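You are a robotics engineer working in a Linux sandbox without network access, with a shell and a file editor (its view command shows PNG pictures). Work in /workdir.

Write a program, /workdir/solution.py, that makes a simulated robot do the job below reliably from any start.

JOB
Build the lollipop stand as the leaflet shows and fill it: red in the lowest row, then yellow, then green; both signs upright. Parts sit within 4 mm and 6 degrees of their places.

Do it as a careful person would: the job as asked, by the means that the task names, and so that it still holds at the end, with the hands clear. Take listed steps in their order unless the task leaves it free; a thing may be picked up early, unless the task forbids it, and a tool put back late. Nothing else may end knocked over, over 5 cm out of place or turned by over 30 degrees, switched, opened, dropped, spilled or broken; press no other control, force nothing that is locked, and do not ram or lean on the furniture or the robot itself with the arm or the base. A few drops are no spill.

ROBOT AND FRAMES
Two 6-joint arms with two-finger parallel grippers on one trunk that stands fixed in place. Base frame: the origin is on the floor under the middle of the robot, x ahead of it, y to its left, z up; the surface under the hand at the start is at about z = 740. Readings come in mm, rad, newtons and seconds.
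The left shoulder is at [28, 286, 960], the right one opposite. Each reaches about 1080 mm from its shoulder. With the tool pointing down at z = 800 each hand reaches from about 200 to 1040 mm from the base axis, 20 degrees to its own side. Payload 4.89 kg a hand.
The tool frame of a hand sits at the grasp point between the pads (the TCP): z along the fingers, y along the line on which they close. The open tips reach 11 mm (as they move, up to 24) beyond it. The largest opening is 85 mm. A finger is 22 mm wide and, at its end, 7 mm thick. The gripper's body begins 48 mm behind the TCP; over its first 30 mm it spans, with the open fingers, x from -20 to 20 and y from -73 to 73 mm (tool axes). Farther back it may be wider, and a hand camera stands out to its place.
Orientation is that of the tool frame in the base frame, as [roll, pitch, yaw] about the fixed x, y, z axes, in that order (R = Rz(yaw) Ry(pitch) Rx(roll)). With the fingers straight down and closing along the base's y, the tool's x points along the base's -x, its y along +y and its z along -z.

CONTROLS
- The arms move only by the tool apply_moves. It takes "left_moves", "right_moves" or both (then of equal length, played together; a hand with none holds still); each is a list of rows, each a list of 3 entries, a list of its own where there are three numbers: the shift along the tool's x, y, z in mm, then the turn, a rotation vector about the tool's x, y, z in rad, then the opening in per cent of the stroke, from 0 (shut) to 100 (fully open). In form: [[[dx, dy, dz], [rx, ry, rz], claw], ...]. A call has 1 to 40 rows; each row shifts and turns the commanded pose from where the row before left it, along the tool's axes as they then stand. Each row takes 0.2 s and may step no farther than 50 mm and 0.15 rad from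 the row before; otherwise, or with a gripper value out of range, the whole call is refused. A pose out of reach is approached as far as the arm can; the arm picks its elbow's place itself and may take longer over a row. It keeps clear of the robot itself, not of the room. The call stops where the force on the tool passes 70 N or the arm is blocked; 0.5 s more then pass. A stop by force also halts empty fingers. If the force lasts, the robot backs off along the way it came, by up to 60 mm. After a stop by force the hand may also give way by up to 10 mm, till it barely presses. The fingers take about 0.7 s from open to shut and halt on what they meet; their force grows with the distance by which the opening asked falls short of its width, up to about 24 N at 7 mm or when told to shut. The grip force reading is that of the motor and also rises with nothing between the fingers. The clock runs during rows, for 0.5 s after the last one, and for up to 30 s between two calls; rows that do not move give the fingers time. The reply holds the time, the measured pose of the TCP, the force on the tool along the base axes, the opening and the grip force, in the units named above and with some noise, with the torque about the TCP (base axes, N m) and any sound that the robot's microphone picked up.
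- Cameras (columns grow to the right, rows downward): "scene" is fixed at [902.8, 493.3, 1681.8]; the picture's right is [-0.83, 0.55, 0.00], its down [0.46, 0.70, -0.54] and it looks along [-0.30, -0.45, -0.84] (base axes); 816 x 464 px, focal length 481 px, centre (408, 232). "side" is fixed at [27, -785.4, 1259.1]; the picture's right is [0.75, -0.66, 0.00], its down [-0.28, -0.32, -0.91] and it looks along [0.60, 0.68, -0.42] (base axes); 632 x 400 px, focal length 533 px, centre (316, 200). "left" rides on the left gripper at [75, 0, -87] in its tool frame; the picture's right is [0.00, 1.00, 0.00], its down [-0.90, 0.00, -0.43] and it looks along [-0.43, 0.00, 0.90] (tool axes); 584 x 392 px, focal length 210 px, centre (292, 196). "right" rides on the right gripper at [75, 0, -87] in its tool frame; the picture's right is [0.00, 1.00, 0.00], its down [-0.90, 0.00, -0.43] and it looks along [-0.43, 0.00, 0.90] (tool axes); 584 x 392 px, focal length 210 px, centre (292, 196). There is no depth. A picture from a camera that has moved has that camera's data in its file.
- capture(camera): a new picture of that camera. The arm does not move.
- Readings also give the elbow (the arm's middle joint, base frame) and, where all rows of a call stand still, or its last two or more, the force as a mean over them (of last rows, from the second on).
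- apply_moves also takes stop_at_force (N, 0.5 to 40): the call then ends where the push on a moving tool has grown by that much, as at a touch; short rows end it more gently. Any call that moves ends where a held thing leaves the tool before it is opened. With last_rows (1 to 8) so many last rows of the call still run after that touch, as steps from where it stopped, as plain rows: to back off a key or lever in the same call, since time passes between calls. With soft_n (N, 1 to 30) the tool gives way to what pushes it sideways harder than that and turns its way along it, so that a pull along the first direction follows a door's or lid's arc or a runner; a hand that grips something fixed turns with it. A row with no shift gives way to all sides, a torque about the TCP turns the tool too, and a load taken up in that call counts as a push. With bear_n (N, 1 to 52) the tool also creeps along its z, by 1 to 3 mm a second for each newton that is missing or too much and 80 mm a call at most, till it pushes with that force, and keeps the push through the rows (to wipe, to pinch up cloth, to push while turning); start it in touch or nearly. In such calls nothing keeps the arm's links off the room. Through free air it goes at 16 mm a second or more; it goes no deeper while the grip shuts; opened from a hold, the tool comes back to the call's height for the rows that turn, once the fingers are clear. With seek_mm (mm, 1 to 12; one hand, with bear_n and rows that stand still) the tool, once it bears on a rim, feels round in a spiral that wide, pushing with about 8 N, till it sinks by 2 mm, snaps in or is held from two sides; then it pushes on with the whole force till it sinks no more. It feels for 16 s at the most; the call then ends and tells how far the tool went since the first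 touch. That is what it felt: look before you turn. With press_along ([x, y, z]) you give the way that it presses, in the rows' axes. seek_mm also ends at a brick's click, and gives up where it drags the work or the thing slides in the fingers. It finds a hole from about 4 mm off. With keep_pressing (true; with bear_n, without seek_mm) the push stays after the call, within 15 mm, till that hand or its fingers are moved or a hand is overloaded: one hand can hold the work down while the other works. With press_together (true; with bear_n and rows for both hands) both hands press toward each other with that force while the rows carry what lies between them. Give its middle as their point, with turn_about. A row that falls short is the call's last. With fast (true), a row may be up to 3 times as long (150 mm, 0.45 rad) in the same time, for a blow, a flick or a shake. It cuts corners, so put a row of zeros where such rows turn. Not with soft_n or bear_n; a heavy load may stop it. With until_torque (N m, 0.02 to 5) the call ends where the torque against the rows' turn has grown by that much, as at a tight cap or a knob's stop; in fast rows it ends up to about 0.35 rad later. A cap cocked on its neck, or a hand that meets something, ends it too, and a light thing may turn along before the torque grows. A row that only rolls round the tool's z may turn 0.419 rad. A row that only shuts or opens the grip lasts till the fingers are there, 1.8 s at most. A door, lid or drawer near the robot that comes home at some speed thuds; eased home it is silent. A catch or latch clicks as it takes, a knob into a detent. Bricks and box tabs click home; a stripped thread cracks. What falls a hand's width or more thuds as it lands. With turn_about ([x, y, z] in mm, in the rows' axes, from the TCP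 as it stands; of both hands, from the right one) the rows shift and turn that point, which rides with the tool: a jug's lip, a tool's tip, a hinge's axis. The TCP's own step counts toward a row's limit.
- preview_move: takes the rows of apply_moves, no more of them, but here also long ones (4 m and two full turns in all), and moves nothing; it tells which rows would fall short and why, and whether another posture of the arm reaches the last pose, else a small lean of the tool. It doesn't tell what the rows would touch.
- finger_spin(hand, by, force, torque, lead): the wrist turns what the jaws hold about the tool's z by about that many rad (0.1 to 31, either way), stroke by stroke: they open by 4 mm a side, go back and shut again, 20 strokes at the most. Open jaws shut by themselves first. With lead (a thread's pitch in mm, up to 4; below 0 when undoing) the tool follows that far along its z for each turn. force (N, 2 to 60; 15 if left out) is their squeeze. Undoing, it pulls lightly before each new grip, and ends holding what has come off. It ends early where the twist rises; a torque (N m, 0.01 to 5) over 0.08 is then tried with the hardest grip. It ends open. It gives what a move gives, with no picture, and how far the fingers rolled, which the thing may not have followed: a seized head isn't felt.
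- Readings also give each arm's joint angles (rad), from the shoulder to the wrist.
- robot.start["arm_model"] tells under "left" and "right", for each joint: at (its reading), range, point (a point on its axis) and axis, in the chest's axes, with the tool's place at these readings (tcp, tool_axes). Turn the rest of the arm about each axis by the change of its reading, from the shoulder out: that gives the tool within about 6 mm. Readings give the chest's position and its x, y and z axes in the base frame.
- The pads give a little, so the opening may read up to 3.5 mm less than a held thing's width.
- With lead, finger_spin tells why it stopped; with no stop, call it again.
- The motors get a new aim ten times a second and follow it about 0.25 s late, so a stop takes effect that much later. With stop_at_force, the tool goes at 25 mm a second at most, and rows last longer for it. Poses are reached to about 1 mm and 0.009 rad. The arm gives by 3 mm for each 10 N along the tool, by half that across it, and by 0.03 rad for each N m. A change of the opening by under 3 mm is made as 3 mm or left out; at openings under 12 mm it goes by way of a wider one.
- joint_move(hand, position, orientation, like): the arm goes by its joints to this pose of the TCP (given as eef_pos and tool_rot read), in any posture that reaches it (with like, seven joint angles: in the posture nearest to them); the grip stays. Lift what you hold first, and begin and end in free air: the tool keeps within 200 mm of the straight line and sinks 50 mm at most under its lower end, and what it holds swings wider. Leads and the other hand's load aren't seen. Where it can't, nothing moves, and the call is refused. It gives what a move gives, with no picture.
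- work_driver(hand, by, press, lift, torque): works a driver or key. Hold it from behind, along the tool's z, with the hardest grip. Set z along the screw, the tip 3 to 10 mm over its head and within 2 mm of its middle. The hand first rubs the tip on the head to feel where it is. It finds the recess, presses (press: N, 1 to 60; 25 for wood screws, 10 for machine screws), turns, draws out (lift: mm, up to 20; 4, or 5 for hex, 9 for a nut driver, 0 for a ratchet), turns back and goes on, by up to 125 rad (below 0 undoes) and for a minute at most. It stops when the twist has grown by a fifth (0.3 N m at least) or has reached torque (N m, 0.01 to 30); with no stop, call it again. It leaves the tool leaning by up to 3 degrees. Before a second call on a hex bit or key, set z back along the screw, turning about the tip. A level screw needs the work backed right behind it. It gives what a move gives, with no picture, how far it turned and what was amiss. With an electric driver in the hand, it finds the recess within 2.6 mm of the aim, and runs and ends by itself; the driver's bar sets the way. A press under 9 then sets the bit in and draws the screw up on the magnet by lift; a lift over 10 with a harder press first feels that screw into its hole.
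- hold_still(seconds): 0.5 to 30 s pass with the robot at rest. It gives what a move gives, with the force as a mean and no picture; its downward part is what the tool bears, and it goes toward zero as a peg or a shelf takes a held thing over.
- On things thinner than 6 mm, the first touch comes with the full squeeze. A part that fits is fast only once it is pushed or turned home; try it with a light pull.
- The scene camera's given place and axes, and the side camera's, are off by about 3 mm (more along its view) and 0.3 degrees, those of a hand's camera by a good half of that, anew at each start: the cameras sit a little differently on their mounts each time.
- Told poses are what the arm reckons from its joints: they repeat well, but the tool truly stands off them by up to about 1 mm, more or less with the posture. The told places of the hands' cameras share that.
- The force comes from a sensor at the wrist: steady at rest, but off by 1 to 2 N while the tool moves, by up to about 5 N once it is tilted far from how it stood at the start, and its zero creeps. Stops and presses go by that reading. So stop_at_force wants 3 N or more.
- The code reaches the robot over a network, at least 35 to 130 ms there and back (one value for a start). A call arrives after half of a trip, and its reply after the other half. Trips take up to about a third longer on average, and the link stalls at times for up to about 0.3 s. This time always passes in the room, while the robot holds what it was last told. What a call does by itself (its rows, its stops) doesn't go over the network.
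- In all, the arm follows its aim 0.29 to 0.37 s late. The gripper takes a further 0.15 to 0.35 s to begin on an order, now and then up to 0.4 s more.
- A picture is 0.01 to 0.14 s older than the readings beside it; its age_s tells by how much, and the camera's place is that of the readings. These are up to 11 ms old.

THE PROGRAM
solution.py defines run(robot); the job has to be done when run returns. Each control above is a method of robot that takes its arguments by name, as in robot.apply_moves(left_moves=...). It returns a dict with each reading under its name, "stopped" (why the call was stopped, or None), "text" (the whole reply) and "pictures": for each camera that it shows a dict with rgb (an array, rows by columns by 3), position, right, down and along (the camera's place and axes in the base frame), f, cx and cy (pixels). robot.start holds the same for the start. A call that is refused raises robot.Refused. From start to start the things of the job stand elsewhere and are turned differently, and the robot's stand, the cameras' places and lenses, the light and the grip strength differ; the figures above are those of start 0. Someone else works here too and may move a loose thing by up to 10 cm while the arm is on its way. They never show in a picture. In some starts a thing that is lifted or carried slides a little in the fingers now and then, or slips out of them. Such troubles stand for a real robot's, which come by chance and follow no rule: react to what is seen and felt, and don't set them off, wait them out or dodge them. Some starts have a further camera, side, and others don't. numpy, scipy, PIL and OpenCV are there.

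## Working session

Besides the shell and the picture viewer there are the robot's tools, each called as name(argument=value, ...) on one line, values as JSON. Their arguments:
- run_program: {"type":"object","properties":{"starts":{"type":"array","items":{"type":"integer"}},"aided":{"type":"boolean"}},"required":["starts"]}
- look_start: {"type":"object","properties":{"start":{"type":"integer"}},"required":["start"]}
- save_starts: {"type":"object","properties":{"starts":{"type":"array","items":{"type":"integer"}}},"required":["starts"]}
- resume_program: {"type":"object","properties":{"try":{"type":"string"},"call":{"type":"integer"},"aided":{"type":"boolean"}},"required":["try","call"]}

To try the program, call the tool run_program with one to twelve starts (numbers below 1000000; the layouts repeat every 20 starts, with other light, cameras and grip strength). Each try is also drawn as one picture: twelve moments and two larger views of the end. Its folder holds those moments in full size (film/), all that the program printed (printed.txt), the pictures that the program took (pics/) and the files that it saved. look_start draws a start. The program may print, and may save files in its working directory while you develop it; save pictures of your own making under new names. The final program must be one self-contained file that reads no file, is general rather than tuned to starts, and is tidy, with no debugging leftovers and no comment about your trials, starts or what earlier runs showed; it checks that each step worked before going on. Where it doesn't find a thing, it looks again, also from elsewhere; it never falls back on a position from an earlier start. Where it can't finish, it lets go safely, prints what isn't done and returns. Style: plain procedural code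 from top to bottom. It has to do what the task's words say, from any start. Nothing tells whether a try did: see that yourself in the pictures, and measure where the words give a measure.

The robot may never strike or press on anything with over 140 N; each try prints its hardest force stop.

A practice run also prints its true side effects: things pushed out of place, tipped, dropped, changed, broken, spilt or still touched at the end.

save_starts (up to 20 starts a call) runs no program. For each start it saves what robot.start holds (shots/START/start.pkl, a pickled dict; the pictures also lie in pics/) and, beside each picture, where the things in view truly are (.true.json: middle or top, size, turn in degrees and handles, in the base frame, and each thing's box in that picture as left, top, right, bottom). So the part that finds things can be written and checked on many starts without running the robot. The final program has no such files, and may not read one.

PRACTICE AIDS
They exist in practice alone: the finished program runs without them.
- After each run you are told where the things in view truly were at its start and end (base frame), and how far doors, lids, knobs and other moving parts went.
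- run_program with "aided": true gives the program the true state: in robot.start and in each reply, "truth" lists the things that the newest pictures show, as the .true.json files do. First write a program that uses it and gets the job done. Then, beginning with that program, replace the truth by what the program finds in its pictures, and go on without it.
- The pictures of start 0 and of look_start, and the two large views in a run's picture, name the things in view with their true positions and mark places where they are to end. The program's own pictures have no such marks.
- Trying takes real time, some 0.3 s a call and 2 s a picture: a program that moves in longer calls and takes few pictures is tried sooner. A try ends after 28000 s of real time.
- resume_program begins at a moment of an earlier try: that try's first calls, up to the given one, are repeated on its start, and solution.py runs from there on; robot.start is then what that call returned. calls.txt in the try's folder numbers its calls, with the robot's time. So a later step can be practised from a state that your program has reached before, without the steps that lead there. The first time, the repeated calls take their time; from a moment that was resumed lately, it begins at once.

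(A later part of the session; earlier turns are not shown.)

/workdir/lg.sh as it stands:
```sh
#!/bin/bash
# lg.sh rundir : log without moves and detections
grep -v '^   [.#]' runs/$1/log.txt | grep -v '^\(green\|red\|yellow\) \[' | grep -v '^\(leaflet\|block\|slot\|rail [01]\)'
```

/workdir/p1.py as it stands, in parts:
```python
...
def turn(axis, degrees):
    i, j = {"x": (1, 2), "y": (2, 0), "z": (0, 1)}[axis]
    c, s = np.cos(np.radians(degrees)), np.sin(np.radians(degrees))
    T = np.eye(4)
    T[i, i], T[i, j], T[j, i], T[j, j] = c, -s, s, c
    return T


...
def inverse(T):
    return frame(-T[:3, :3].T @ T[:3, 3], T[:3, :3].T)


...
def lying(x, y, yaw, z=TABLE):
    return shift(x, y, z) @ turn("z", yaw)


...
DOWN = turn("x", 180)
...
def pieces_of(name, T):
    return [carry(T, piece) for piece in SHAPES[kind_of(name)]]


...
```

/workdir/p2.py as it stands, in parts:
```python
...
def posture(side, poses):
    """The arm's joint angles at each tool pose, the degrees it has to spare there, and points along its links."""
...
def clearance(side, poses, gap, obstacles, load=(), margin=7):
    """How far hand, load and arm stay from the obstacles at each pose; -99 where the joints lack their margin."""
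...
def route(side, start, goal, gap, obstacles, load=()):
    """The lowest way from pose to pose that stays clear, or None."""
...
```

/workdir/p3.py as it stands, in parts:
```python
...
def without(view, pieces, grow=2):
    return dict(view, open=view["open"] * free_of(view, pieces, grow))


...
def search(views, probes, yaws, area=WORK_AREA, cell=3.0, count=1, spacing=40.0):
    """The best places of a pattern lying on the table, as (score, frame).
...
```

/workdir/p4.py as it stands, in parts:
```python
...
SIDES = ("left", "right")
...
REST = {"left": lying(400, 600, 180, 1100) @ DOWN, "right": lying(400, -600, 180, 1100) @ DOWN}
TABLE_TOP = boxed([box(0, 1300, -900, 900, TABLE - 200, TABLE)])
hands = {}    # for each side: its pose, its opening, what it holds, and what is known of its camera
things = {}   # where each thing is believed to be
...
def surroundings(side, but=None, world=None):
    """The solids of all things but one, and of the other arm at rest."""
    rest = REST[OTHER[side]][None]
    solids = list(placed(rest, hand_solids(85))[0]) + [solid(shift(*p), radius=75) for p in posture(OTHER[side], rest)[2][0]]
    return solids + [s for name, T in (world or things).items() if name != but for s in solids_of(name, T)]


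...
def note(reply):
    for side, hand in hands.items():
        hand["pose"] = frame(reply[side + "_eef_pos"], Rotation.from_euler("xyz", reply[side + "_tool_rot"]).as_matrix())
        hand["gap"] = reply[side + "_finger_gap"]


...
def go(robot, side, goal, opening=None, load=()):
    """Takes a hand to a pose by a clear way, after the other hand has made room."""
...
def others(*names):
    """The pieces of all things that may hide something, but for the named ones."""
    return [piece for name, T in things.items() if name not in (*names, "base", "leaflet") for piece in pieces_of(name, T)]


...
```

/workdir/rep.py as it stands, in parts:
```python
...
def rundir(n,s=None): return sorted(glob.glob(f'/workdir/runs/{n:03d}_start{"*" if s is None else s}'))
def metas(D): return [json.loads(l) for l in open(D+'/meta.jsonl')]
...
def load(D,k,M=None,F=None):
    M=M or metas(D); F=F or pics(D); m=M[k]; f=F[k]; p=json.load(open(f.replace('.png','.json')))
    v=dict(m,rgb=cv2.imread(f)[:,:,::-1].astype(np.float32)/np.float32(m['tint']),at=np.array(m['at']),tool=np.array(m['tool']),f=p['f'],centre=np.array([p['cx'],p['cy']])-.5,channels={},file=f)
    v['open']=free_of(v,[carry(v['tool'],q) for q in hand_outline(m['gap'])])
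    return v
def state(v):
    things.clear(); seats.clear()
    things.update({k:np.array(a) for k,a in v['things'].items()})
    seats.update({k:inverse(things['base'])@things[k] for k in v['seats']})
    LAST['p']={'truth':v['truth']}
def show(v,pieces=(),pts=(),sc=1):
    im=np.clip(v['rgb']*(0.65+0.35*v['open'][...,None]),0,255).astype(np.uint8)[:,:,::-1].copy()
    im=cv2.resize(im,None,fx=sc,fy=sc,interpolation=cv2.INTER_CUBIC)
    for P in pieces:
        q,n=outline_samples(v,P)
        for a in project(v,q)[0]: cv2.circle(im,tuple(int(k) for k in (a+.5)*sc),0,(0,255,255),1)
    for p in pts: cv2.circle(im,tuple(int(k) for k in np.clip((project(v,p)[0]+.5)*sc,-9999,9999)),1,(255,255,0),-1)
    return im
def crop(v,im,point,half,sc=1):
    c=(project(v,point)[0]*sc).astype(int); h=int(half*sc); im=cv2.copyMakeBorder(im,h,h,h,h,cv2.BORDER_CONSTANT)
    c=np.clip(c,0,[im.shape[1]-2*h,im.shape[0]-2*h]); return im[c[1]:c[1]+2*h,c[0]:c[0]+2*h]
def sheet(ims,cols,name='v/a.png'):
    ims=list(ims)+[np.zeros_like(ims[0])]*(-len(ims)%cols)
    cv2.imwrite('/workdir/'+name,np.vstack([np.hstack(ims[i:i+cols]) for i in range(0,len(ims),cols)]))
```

```bash
cd /workdir; ./lg.sh 020_start1 | cut -c1-170 | head -70; echo; ./lg.sh 020_start2 | cut -c1-170 | tail -22;  tail -12 runs/020_start3/log.txt | cut -c1-230; ./lg.sh 020_start3 | grep -A3 'yellow lollipop 1$' | head
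```

```text
base 0.86 [601.  35. 740.   0.   0.   0.]
rack 0.73 [824. 348. 740.   0.   0.   0.]
cal right 1.0 [-1.5 -0.2 -1.7 -0.2 -0.3 -0. ] [600.2  34.4 740.    0.    0.   -0.3]
cal left 1.0 [-0.6 -0.2 -0.2  0.2 -0.   0. ] [601.5  36.  740.    0.    0.    0.3]
===== a cheek
base 3 0.92 [-0.1  0.2  0.   0.   0.   0.1] truth[-1.4 -1.2  0. ]t0
fit cheek 1 0.87 [774.6 386.  746.7   0.5  -0.   91. ] truth[-0.5  1.1 -0.7]t0
way left cheek 1 3.0 [ -15.1   -0.    66.7   -0.  -155.    -0. ] 20
held truth[ 2.1  1.1 -6.2]t1
base 1 1.0 [-1.1 -0.4  0.   0.   0.   0. ] truth[-0.3 -0.9  0. ]t0
left (0, 0) 14.2 [0.9 0.5]
left (-1.2, 0) 16.7 [0.2 0.6]
left (1.2, 0) 5.2 [-0.4  0.5]
fit cheek 1 0.83 [ 610.9  -63.9  747.1   -0.5   -0.2 -179.5] truth[ 2.4  1.3 -1.1]t0
base 4 0.92 [-0.4  0.3  0.   0.   0.  -0.1] truth[-1.  -1.5  0. ]t0
sits [-0.4  0.4  1.1  0.1 -0.3  0.2]
===== a cheek
base 3 0.89 [ 0.4 -0.3  0.   0.   0.   0.1] truth[-1.4 -1.2  0. ]t0
fit cheek 2 0.79 [820.5 386.6 747.1   0.3  -0.   90.9] truth[-1.3  0.8 -1.1]t0
way left cheek 2 2.2 [-17.4   0.   71.5 178.5   0.  -23.5] 20
held truth[ 0.7  0.7 -1.2]t0
base 1 1.0 [ 0.8  0.2  0.   0.   0.  -0.1] truth[-2.2 -1.4  0. ]t0
left (0, 0) 10.8 [-0.2  0.4]
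left (-1.2, 0) 11.0 [ 0.4 -0. ]
left (1.2, 0) 11.1 [0.1 0. ]
left (0, 1) 1.1 [0.2 0.2]
fit cheek 2 0.79 [ 610.6  135.4  746.7   -0.    -0.1 -179.5] truth[ 0.6  0.5 -0.7]t0
base 4 0.83 [ 0.3 -0.9  0.   0.   0.  -0. ] truth[-1.7 -0.3  0. ]t0
sits [-0.5 -0.   0.7  0.1 -0.   0.2]
===== the price plate
base 3 0.91 [-0.5  0.8  0.   0.   0.   0. ] truth[-1.2 -1.1  0. ]t0
fit plate 0.96 [776.  261.2 747.2   0.6   0.6  90.7] truth[-1.2  0.3 -1.2]t0
way left plate 5.7 [  0.   0.  44. 180.   0.   0.] 20
held truth[-1.9  1.  -1.3]t0
base 1 1.0 [ 0.7 -0.1  0.   0.   0.  -0.1] truth[-1.9 -1.   0. ]t0
left (0, 0) 12.6 [-0.1 -0.5]
left (-1.2, 0) 11.9 [0.2 0.3]
left (1.2, 0) 12.4 [-0.4 -0.2]
left (0, 1) 1.5 [0.2 0. ]
fit plate 0.95 [517.8  35.9 746.8   2.9   2.6  90.4] truth[-0.8  0.1 -0.8]t0
base 4 0.96 [ 0.8  0.2  0.   0.   0.  -0.1] truth[-2.  -1.3  0. ]t0
sits [-0.1  3.2  0.8  3.6 -0.2  0.3]
!!!!! the price plate it does not sit right
base again 1.0 [602.1  34.9 740.    0.    0.    0. ]
rack 0.66 [824. 344. 740.   0.   0.   3.]
base 3 0.87 [-0.7  1.2  0.   0.   0.   0.3] truth[-1.4 -1.1  0. ]t0
fit plate 0.91 [517.7  36.  746.9   3.2   3.   90.4] truth[-0.9  0.  -0.9]t0
way left plate 5.5 [  0.   0.  44. 180.   0.   0.] 20
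held truth[ -2.1  -0.8 -17. ]t4
base 1 1.0 [ 0.2  0.3  0.   0.   0.  -0.1] truth[-1.7 -1.4  0. ]t0
left (0, 0) 29.2 [-0.5 -0. ]
left (-1.2, 0) 29.0 [0.5 0.1]
left (1.2, 0) 29.2 [ 0.1 -0.6]
left (0, 1) 17.2 [-0.2  0.3]
fit plate 0.97 [517.8  35.9 747.    2.8   2.8  90.4] truth[-0.9  0.1 -0.9]t0
base 4 0.92 [ 0.4  0.4  0.   0.   0.  -0.1] truth[-1.8 -1.5  0. ]t0
sits [-0.2  3.   1.   3.6 -0.   0.2]
!!!!! the price plate it does not sit right
base again 0.9 [602.7  35.6 740.    0.    0.   -0. ]
rack 0.68 [820. 348. 740.   0.   0.   3.]
base 3 0.87 [-1.2  0.6  0.   0.   0.   0.4] truth[-1.5 -1.1  0. ]t0
fit plate 0.93 [518.   36.  747.    2.8   2.7  90.4] truth[-1.   0.2 -1. ]t0
way left plate 5.6 [  0.   0.  44. 180.   0.   0.] 20
held truth[-1.7  1.4 -0.9]t0
base 1 1.0 [ 0.6 -0.   0.   0.   0.  -0. ] truth[-2.1 -1.1  0. ]t0
left (0, 0) 11.7 [0.1 0.6]
left (-1.2, 0) 12.3 [-0.3  0.2]
left (1.2, 0) 12.5 [ 0.1 -0.3]
left (0, 1) 1.2 [-0.2 -0.2]
fit plate 0.94 [519.2  35.5 747.1   1.6   1.4  90.6] truth[-0.4  0.8 -1.1]t0

way left rail 2 7.0 [ -0.   -0.   26.5   0.  180.    0. ] 40
held 3 [-0.3  0.2  0.2 -0.  -0.5 -0.2] truth[ 0.9 -1.3 -0.4]t0
held truth[ 0.9 -1.3 -0.4]t0
base 1 1.0 [-0.4 -0.   0.   0.   0.  -0. ] truth[1.5 1.1 0. ]t0
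left (0, 0) 0.7 [ 0.4 -0.4]
fit rail 2 8 [704.1 100.3 795.7  -0.    0.   92.9] truth[ 0.7 -1.  -1.2]t0
base 2 0.81 [ 0.1 -0.   0.   0.   0.  -0.1] truth[1.  1.1 0. ]t0
sits [ 0.7  0.7  0.7 -0.   0.   0.3]
===== a rail
base 3 0.84 [-0.   0.1  0.   0.   0.   0. ] truth[1. 1. 0.]t0
fit rail 3 8 [638.  393.8 740.7  -0.    0.   85.6] truth[ 1.3 -0.9 -1.2]t0
way left rail 3 7.0 [  0.    0.   26.5 180.    0.    0. ] 40
held 3 [ 1.4 -0.1 -0.1  0.  -0.  -0. ] truth[ 0.2 -0.2 -1. ]t0
held truth[ 0.2 -0.2 -1. ]t0
base 1 0.9 [ 0.3 -0.   0.   0.   0.  -0. ] truth[0.7 1.  0. ]t0
left (0, 0) 0.4 [ 0.  -0.2]
fit rail 3 8 [746.2 101.  819.6  -0.    0.   92.9] truth[ 0.9 -0.9 -1.1]t0
base 2 0.54 [ 2.7 -1.7  0.   0.   0.   1.2] truth[-1.7  2.7  0. ]t0
sits [-0.   3.4  0.6 -0.   0.1 -1. ]
!!!!! a rail it does not sit right
base again 0.7 [707.1  99.8 740.    0.    0.    2.8]
rack 0.55 [864. 384. 740.   0.   0.   0.]
yellow [ 462.5 -342.5  753. ] [ 460.8 -344.7  752.5] [0.99, 0.11, -0.12] 0.86 0.74
yellow [510. -60. 753.] [511.1 -59.3 752.5] [0.99, -0.1, -0.1] 0.72 0.58
yellow [732.5 -27.5 767. ] [756.6 -37.  752.5] [-0.99, -0.14, -0.09] 0.87 0.78
red [ 735. -195.  753.] [ 738.7 -197.2  752.5] [0.8, -0.59, -0.1] 0.89 0.75
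red [697.5  92.5 753. ] [698.5  91.7 752.5] [0.46, -0.88, -0.11] 0.86 0.71
red [ 607.5 -367.5  753. ] [ 610.  -366.4  752.5] [-0.97, -0.22, -0.12] 0.88 0.79
red [ 455. -145.  753.] [ 457.6 -144.3  752.5] [0.83, -0.54, -0.1] 0.84 0.69
way left yellow 3 6.4 [ 12.8   0.  -10.1   0.  -41.    0. ] 40 [ 460.8 -344.7  752.5]
   .454 l t1040 n22  at[ 415.5 -255.2  854.6] err[ 39.8 -94.2 -13.    5.3  -4.2 -32.7] F[1.0, 0.6, -1.3] gap40.5  
!!!!! yellow lollipop 1 the arm did not get there (None)
   .455 l t1048 n32  at[ 400.5  599.7 1099.7] err[-0.5 -0.3  0.3 -0.  -0.1 -0. ] F[-0.4, -1.0, -1.2] gap85.2  
   .456 r t1048 n1  at[ 400.2 -600.  1100.1] err[-0.2  0.  -0.1 -0.1  0.2 -0.1] F[0.7, 1.1, 1.4] gap85.2  
===== yellow lollipop 1
way left yellow 3 6.4 [ 12.8   0.  -10.1   0.  -41.    0. ] 40 [ 460.8 -344.4  752.5]
!!!!! yellow lollipop 1 the arm did not get there (None)
base again 1.0 [474.9 105.5 740.6   0.    0.  -77.2]
```

View /workdir/runs/020_start0/film.png

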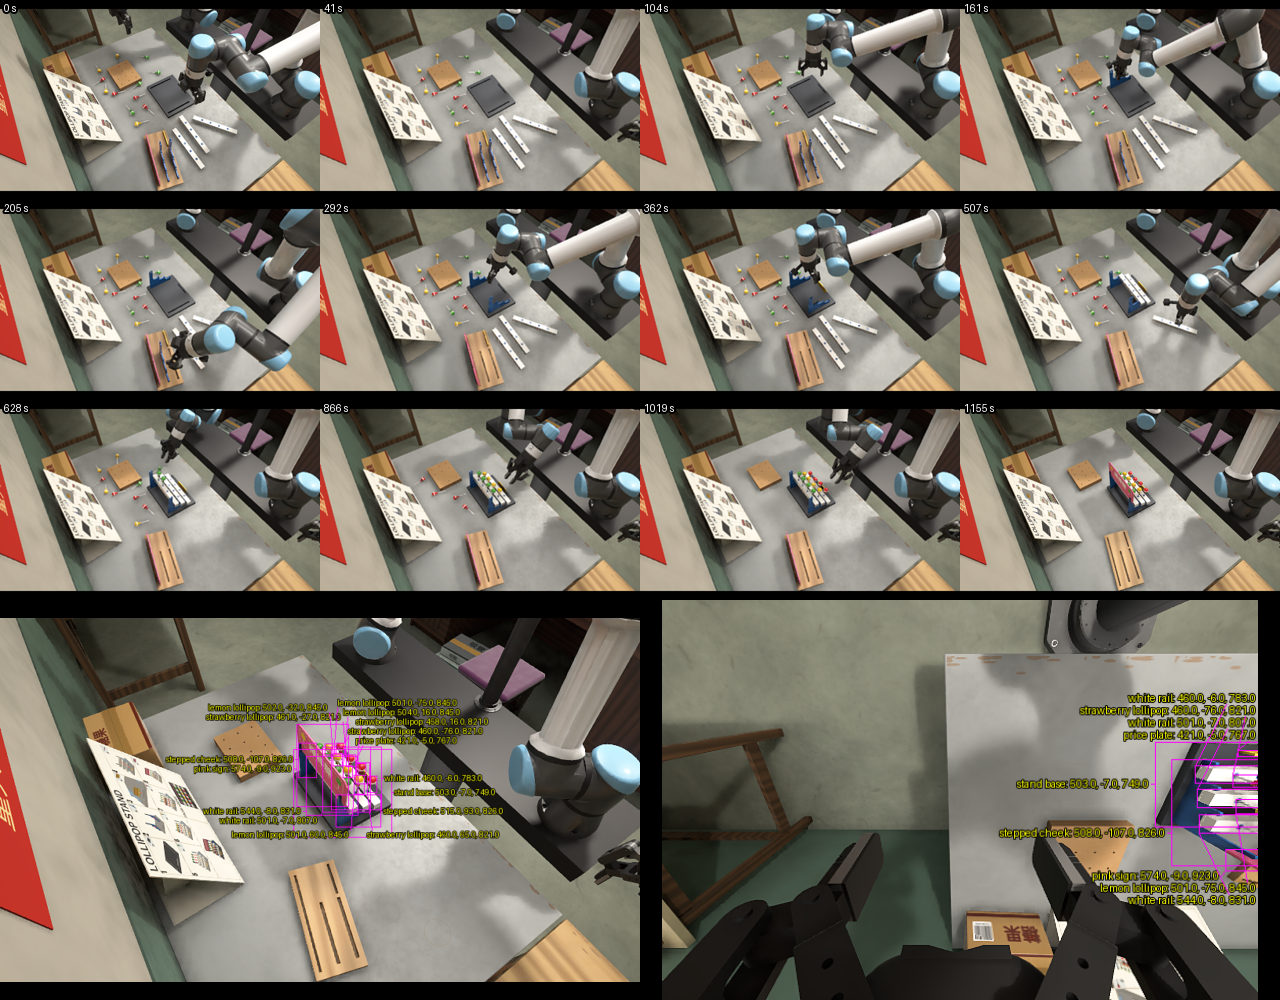

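```bash
cd /workdir
cat > exp.py <<'EOF'

def run(robot):
    for side in SIDES:
        hands[side] = {"opening": 85.0, "holds": None, "engaged": False, "width": 0.0}
    note(robot.start)
    things["base"]=lying(3000,0,0)
    for side in SIDES: go(robot, side, REST[side], 85)
    rng=np.random.default_rng(0); out=[]
    for side in SIDES:
        ob=TABLE_TOP+surroundings(side)
        P=np.array([lying(rng.uniform(330,900),rng.uniform(-550,550),rng.uniform(0,360),rng.uniform(790,1000))@turn('y',rng.uniform(0,75))@turn('z',rng.choice([0,180,rng.uniform(0,360)]))@DOWN for _ in range(1500)])
        P=P[clearance(side,P,40,ob)>2][:350]
        for T in P:
            w=route(side,hands[side]['pose'],T,85,ob)
            if not w or len(w)>40: continue
            rows=[];aim=hands[side]['pose']
            for S in w:
                step,aim=inverse(aim)@S,S
                rows.append([step[:3, 3].tolist(), Rotation.from_matrix(step[:3, :3]).as_rotvec().tolist(), 100])
            r=robot.preview_move(**{side+'_moves':rows})
            out.append(dict(side=side,way=[S.tolist() for S in w],text=r['text']))
    json.dump(out,open('prev.json','w'))
EOF
./build.sh p1.py p2.py p3.py dbg.py p4.py p5.py exp.py
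```

```text
(no output)
```

run_program(starts=[3], aided=true)

```text
start 3: the program ran to its end; ended at 61 s after 703 calls; force stops 0; side effects: none; picture: runs/021_start3/film.png
truly, at the start (base frame, mm): stand base middle [474.0, 105.0, 749.0], turned -167.0 degrees; stepped cheek middle [782.0, 434.0, 826.0], turned -110.0 degrees; stepped cheek middle [739.0, 450.0, 826.0], turned -110.0 degrees; price plate middle [696.0, 332.0, 767.0], turned -110.0 degrees; pink sign middle [810.0, 382.0, 793.0], turned -110.0 degrees; white rail middle [450.0, 415.0, 752.0], turned -75.0 degrees; strawberry lollipop middle [581.0, -373.0, 748.0], turned 105.0 degrees; strawberry lollipop middle [712.0, 66.0, 748.0], turned -150.0 degrees; strawberry lollipop middle [482.0, -161.0, 748.0], turned -126.0 degrees; strawberry lollipop middle [762.0, -215.0, 748.0], turned -129.0 degrees; white rail middle [539.0, 395.0, 752.0], turned -85.0 degrees; lemon lollipop middle [490.0, -342.0, 748.0], turned -87.0 degrees; lemon lollipop middle [768.0, 189.0, 748.0], turned -64.0 degrees; lemon lollipop middle [541.0, -63.0, 748.0], turned -98.0 degrees; lemon lollipop middle [727.0, -41.0, 748.0], turned 101.0 degrees; white rail middle [602.0, 425.0, 752.0], turned -95.0 degrees
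truly, at the end (base frame, mm): stand base middle [474.0, 105.0, 749.0], turned -167.0 degrees; stepped cheek middle [782.0, 434.0, 826.0], turned -110.0 degrees; stepped cheek middle [739.0, 450.0, 826.0], turned -110.0 degrees; price plate middle [696.0, 332.0, 767.0], turned -110.0 degrees; pink sign middle [810.0, 382.0, 793.0], turned -110.0 degrees; white rail middle [450.0, 415.0, 752.0], turned -75.0 degrees; strawberry lollipop middle [581.0, -373.0, 748.0], turned 105.0 degrees; strawberry lollipop middle [712.0, 66.0, 748.0], turned -150.0 degrees; strawberry lollipop middle [482.0, -161.0, 748.0], turned -126.0 degrees; strawberry lollipop middle [762.0, -215.0, 748.0], turned -129.0 degrees; white rail middle [539.0, 395.0, 752.0], turned -85.0 degrees; lemon lollipop middle [490.0, -342.0, 748.0], turned -87.0 degrees; lemon lollipop middle [768.0, 189.0, 748.0], turned -64.0 degrees; lemon lollipop middle [541.0, -63.0, 748.0], turned -98.0 degrees; lemon lollipop middle [727.0, -41.0, 748.0], turned 101.0 degrees; white rail middle [602.0, 425.0, 752.0], turned -95.0 degrees
```

```bash
cd /workdir && cat > t8.py <<'EOF'
exec(open('rep.py').read())
import re,collections
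O=json.load(open('runs/021_start3/prev.json'))
print(collections.Counter(re.sub(r'-?\d+(\.\d+)?','N',o['text'])[:230] for o in O).most_common(8))
for o in O:
    if 'short' in o['text'] and not re.search(r'(?i)no row|none',o['text']):
        m=re.search(r'[Rr]ows? (\d+)',o['text']); k=int(m.group(1))-1 if m else -1
        W=np.array(o['way']); j,sp,p=posture(o['side'],W[[k]])
        print(o['side'][0],k,len(W),W[k][:3,3].round(),j[0].round(),p[0,1].round(),p[0,3].round(),o['text'][40:150].replace('\n',' ') if 0 else '')
EOF
python t8.py | head -60
```

```text
[('every row is in reach', 681), ("right hand would fall short: row N (row N: the arm would meet the robot's body; short by N mm and N rad; no clear posture reaches the last pose from here; it does with the tool turned by [N, N, N] rad about the base axes)", 2), ('right hand would fall short: row N (row N: the arm would meet the other arm; short by N mm and N rad; no clear posture reaches the last pose from here; it does with the tool turned by [N, N, N] rad about the base axes)', 2), ('right hand would fall short: row N, N (row N: the arm would meet the other arm; short by N mm and N rad; no clear posture reaches the last pose from here; it does with the tool turned by [N, N, N] rad about the base axes)', 2), ("right hand would fall short: row N, N (row N: the arm would meet the robot's body; short by N mm and N rad; no clear posture reaches the last pose from here; it does with the tool turned by [N, N, N] rad about the base axes)", 2), ("left hand would fall short: row N (row N: the arm would meet the robot's body; short by N mm and N rad; no clear posture reaches the last pose from here; it does with the tool turned by [N, N, N] rad about the base axes)", 1), ("left hand would fall short: row N, N, N, N, N,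 N, N (row N: the arm would meet the robot's body; short by N mm and N rad; no clear posture reaches the last pose from here; it does with the tool turned by [N, N, N] rad about the ba", 1), ("left hand would fall short: row N, N, N, N, N (row N: the arm would meet the robot's body; short by N mm and N rad; another posture of the arm reaches the last pose)", 1)]
l 16 17 [807. 283. 982.] [  16.   44.   75.  127.  151. -100.] [ 730.   85. 1096.] [ 635.  112. 1081.] 
l 10 17 [387. 159. 927.] [  7.  -5. 160. 196.  69.  13.] [ 248.  262. 1096.] [ 174.  271. 1030.] 
l 11 16 [443. 487. 938.] [  1.   7. 139. 151. 148.  68.] [ 428.  283. 1067.] [ 329.  284. 1057.] 
l 21 24 [ 356. -303.  832.] [ 63.  46.  79. 138. 108.  53.] [ 266. -289. 1056.] [ 222. -202. 1033.] 
l 8 11 [417. 309. 872.] [  4.   5. 159. 200. 101.  13.] [ 276.  272. 1065.] [ 195.  277. 1007.] 
l 15 16 [783. 473. 903.] [   1.   45.   91.  165.  147. -123.] [ 716.  272. 1020.] [627. 274. 972.] 
l 15 18 [689. 360. 916.] [  12.   36.  107.  165.  149. -107.] [ 599.  166. 1030.] [509. 186. 991.] 
l 18 25 [ 365. -203.  988.] [ 66.  30.  88. 129. 131. -38.] [ 205. -234. 1166.] [ 165. -144. 1146.] 
r 16 17 [688. -15. 827.] [ 39.  56.  85. 167. 149.  60.] [515. 114. 938.] [445.  58. 893.] 
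r 19 20 [368. 149. 891.] [ 64.  37.  87. 114. 133. -76.] [ 232.  248. 1065.] [ 189.  159. 1082.] 
r 20 21 [350. 298. 969.] [ 62.  37.  70. 117. 104.  55.] [ 280.  290. 1201.] [ 234.  203. 1184.] 
r 19 21 [400. 262. 967.] [ 66.  39.  79. 136. 135.  66.] [ 224.  283. 1131.] [ 185.  196. 1101.] 
r 18 20 [395. 188. 999.] [ 65.  31.  89. 134. 139.  72.] [ 212.  231. 1153.] [ 172.  142. 1129.] 
r 14 16 [ 600. -427.  850.] [  7.  35. 119. 163. 150. -97.] [ 555. -223.  972.] [ 457. -235.  956.] 
r 17 19 [610.  12. 893.] [  44.   51.   97.  196.  150. -102.] [398.  98. 974.] [351.  52. 899.] 
r 15 20 [370.  51. 896.] [ 61.  40.  81.  75. 138. -19.] [ 268.  240. 1009.] [ 235.  179. 1081.] 
r 19 20 [ 418. -357.  820.] [  18.   56.  151.  256.  140. -146.] [ 249. -218.  922.] [ 186. -238.  847.] 
r 25 27 [ 612. -239.  892.] [  25.   40.   86.   83.  149. -140.] [600. -15. 981.] [ 535.  -46. 1050.] 
r 6 10 [ 376. -394.  891.] [ -0.  -7. 161. 183. 116.  29.] [ 270. -287. 1081.] [ 183. -287. 1031.] 
```

```bash
cd /workdir && cat > t8.py <<'EOF'
exec(open('rep.py').read())
D=rundir(20,2)[0]; M=metas(D)
ks=[k for k,m in enumerate(M) if m['who'].startswith('look<measure')][-2:]
print(ks,len(M))
ims=[]
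for k in ks:
    v=load(D,k); state(v); w=without(v,others()); ims.append(show(w,[pieces_of('base',things['base'])]))
D=rundir(20,1)[0]; M=metas(D)
ks=[k for k,m in enumerate(M) if m['who'].startswith('look<measure') and 'cheek 2' in m['seats']][4:8]
c=[]
for k in ks:
    v=load(D,k); state(v); T=things['plate']; c.append(crop(v,show(v,[pieces_of('plate',T)],sc=3),T[:3,3]+[0,0,20],48.7,3))
sheet([np.hstack(ims)[:,:1168]],1,'v/b.png'); sheet(c,4,'v/c.png')
cv2.imwrite('v/a.png',np.vstack([cv2.imread('v/b.png'),cv2.imread('v/c.png')]))
EOF
python t8.py
```

```text
[72, 73] 80
```

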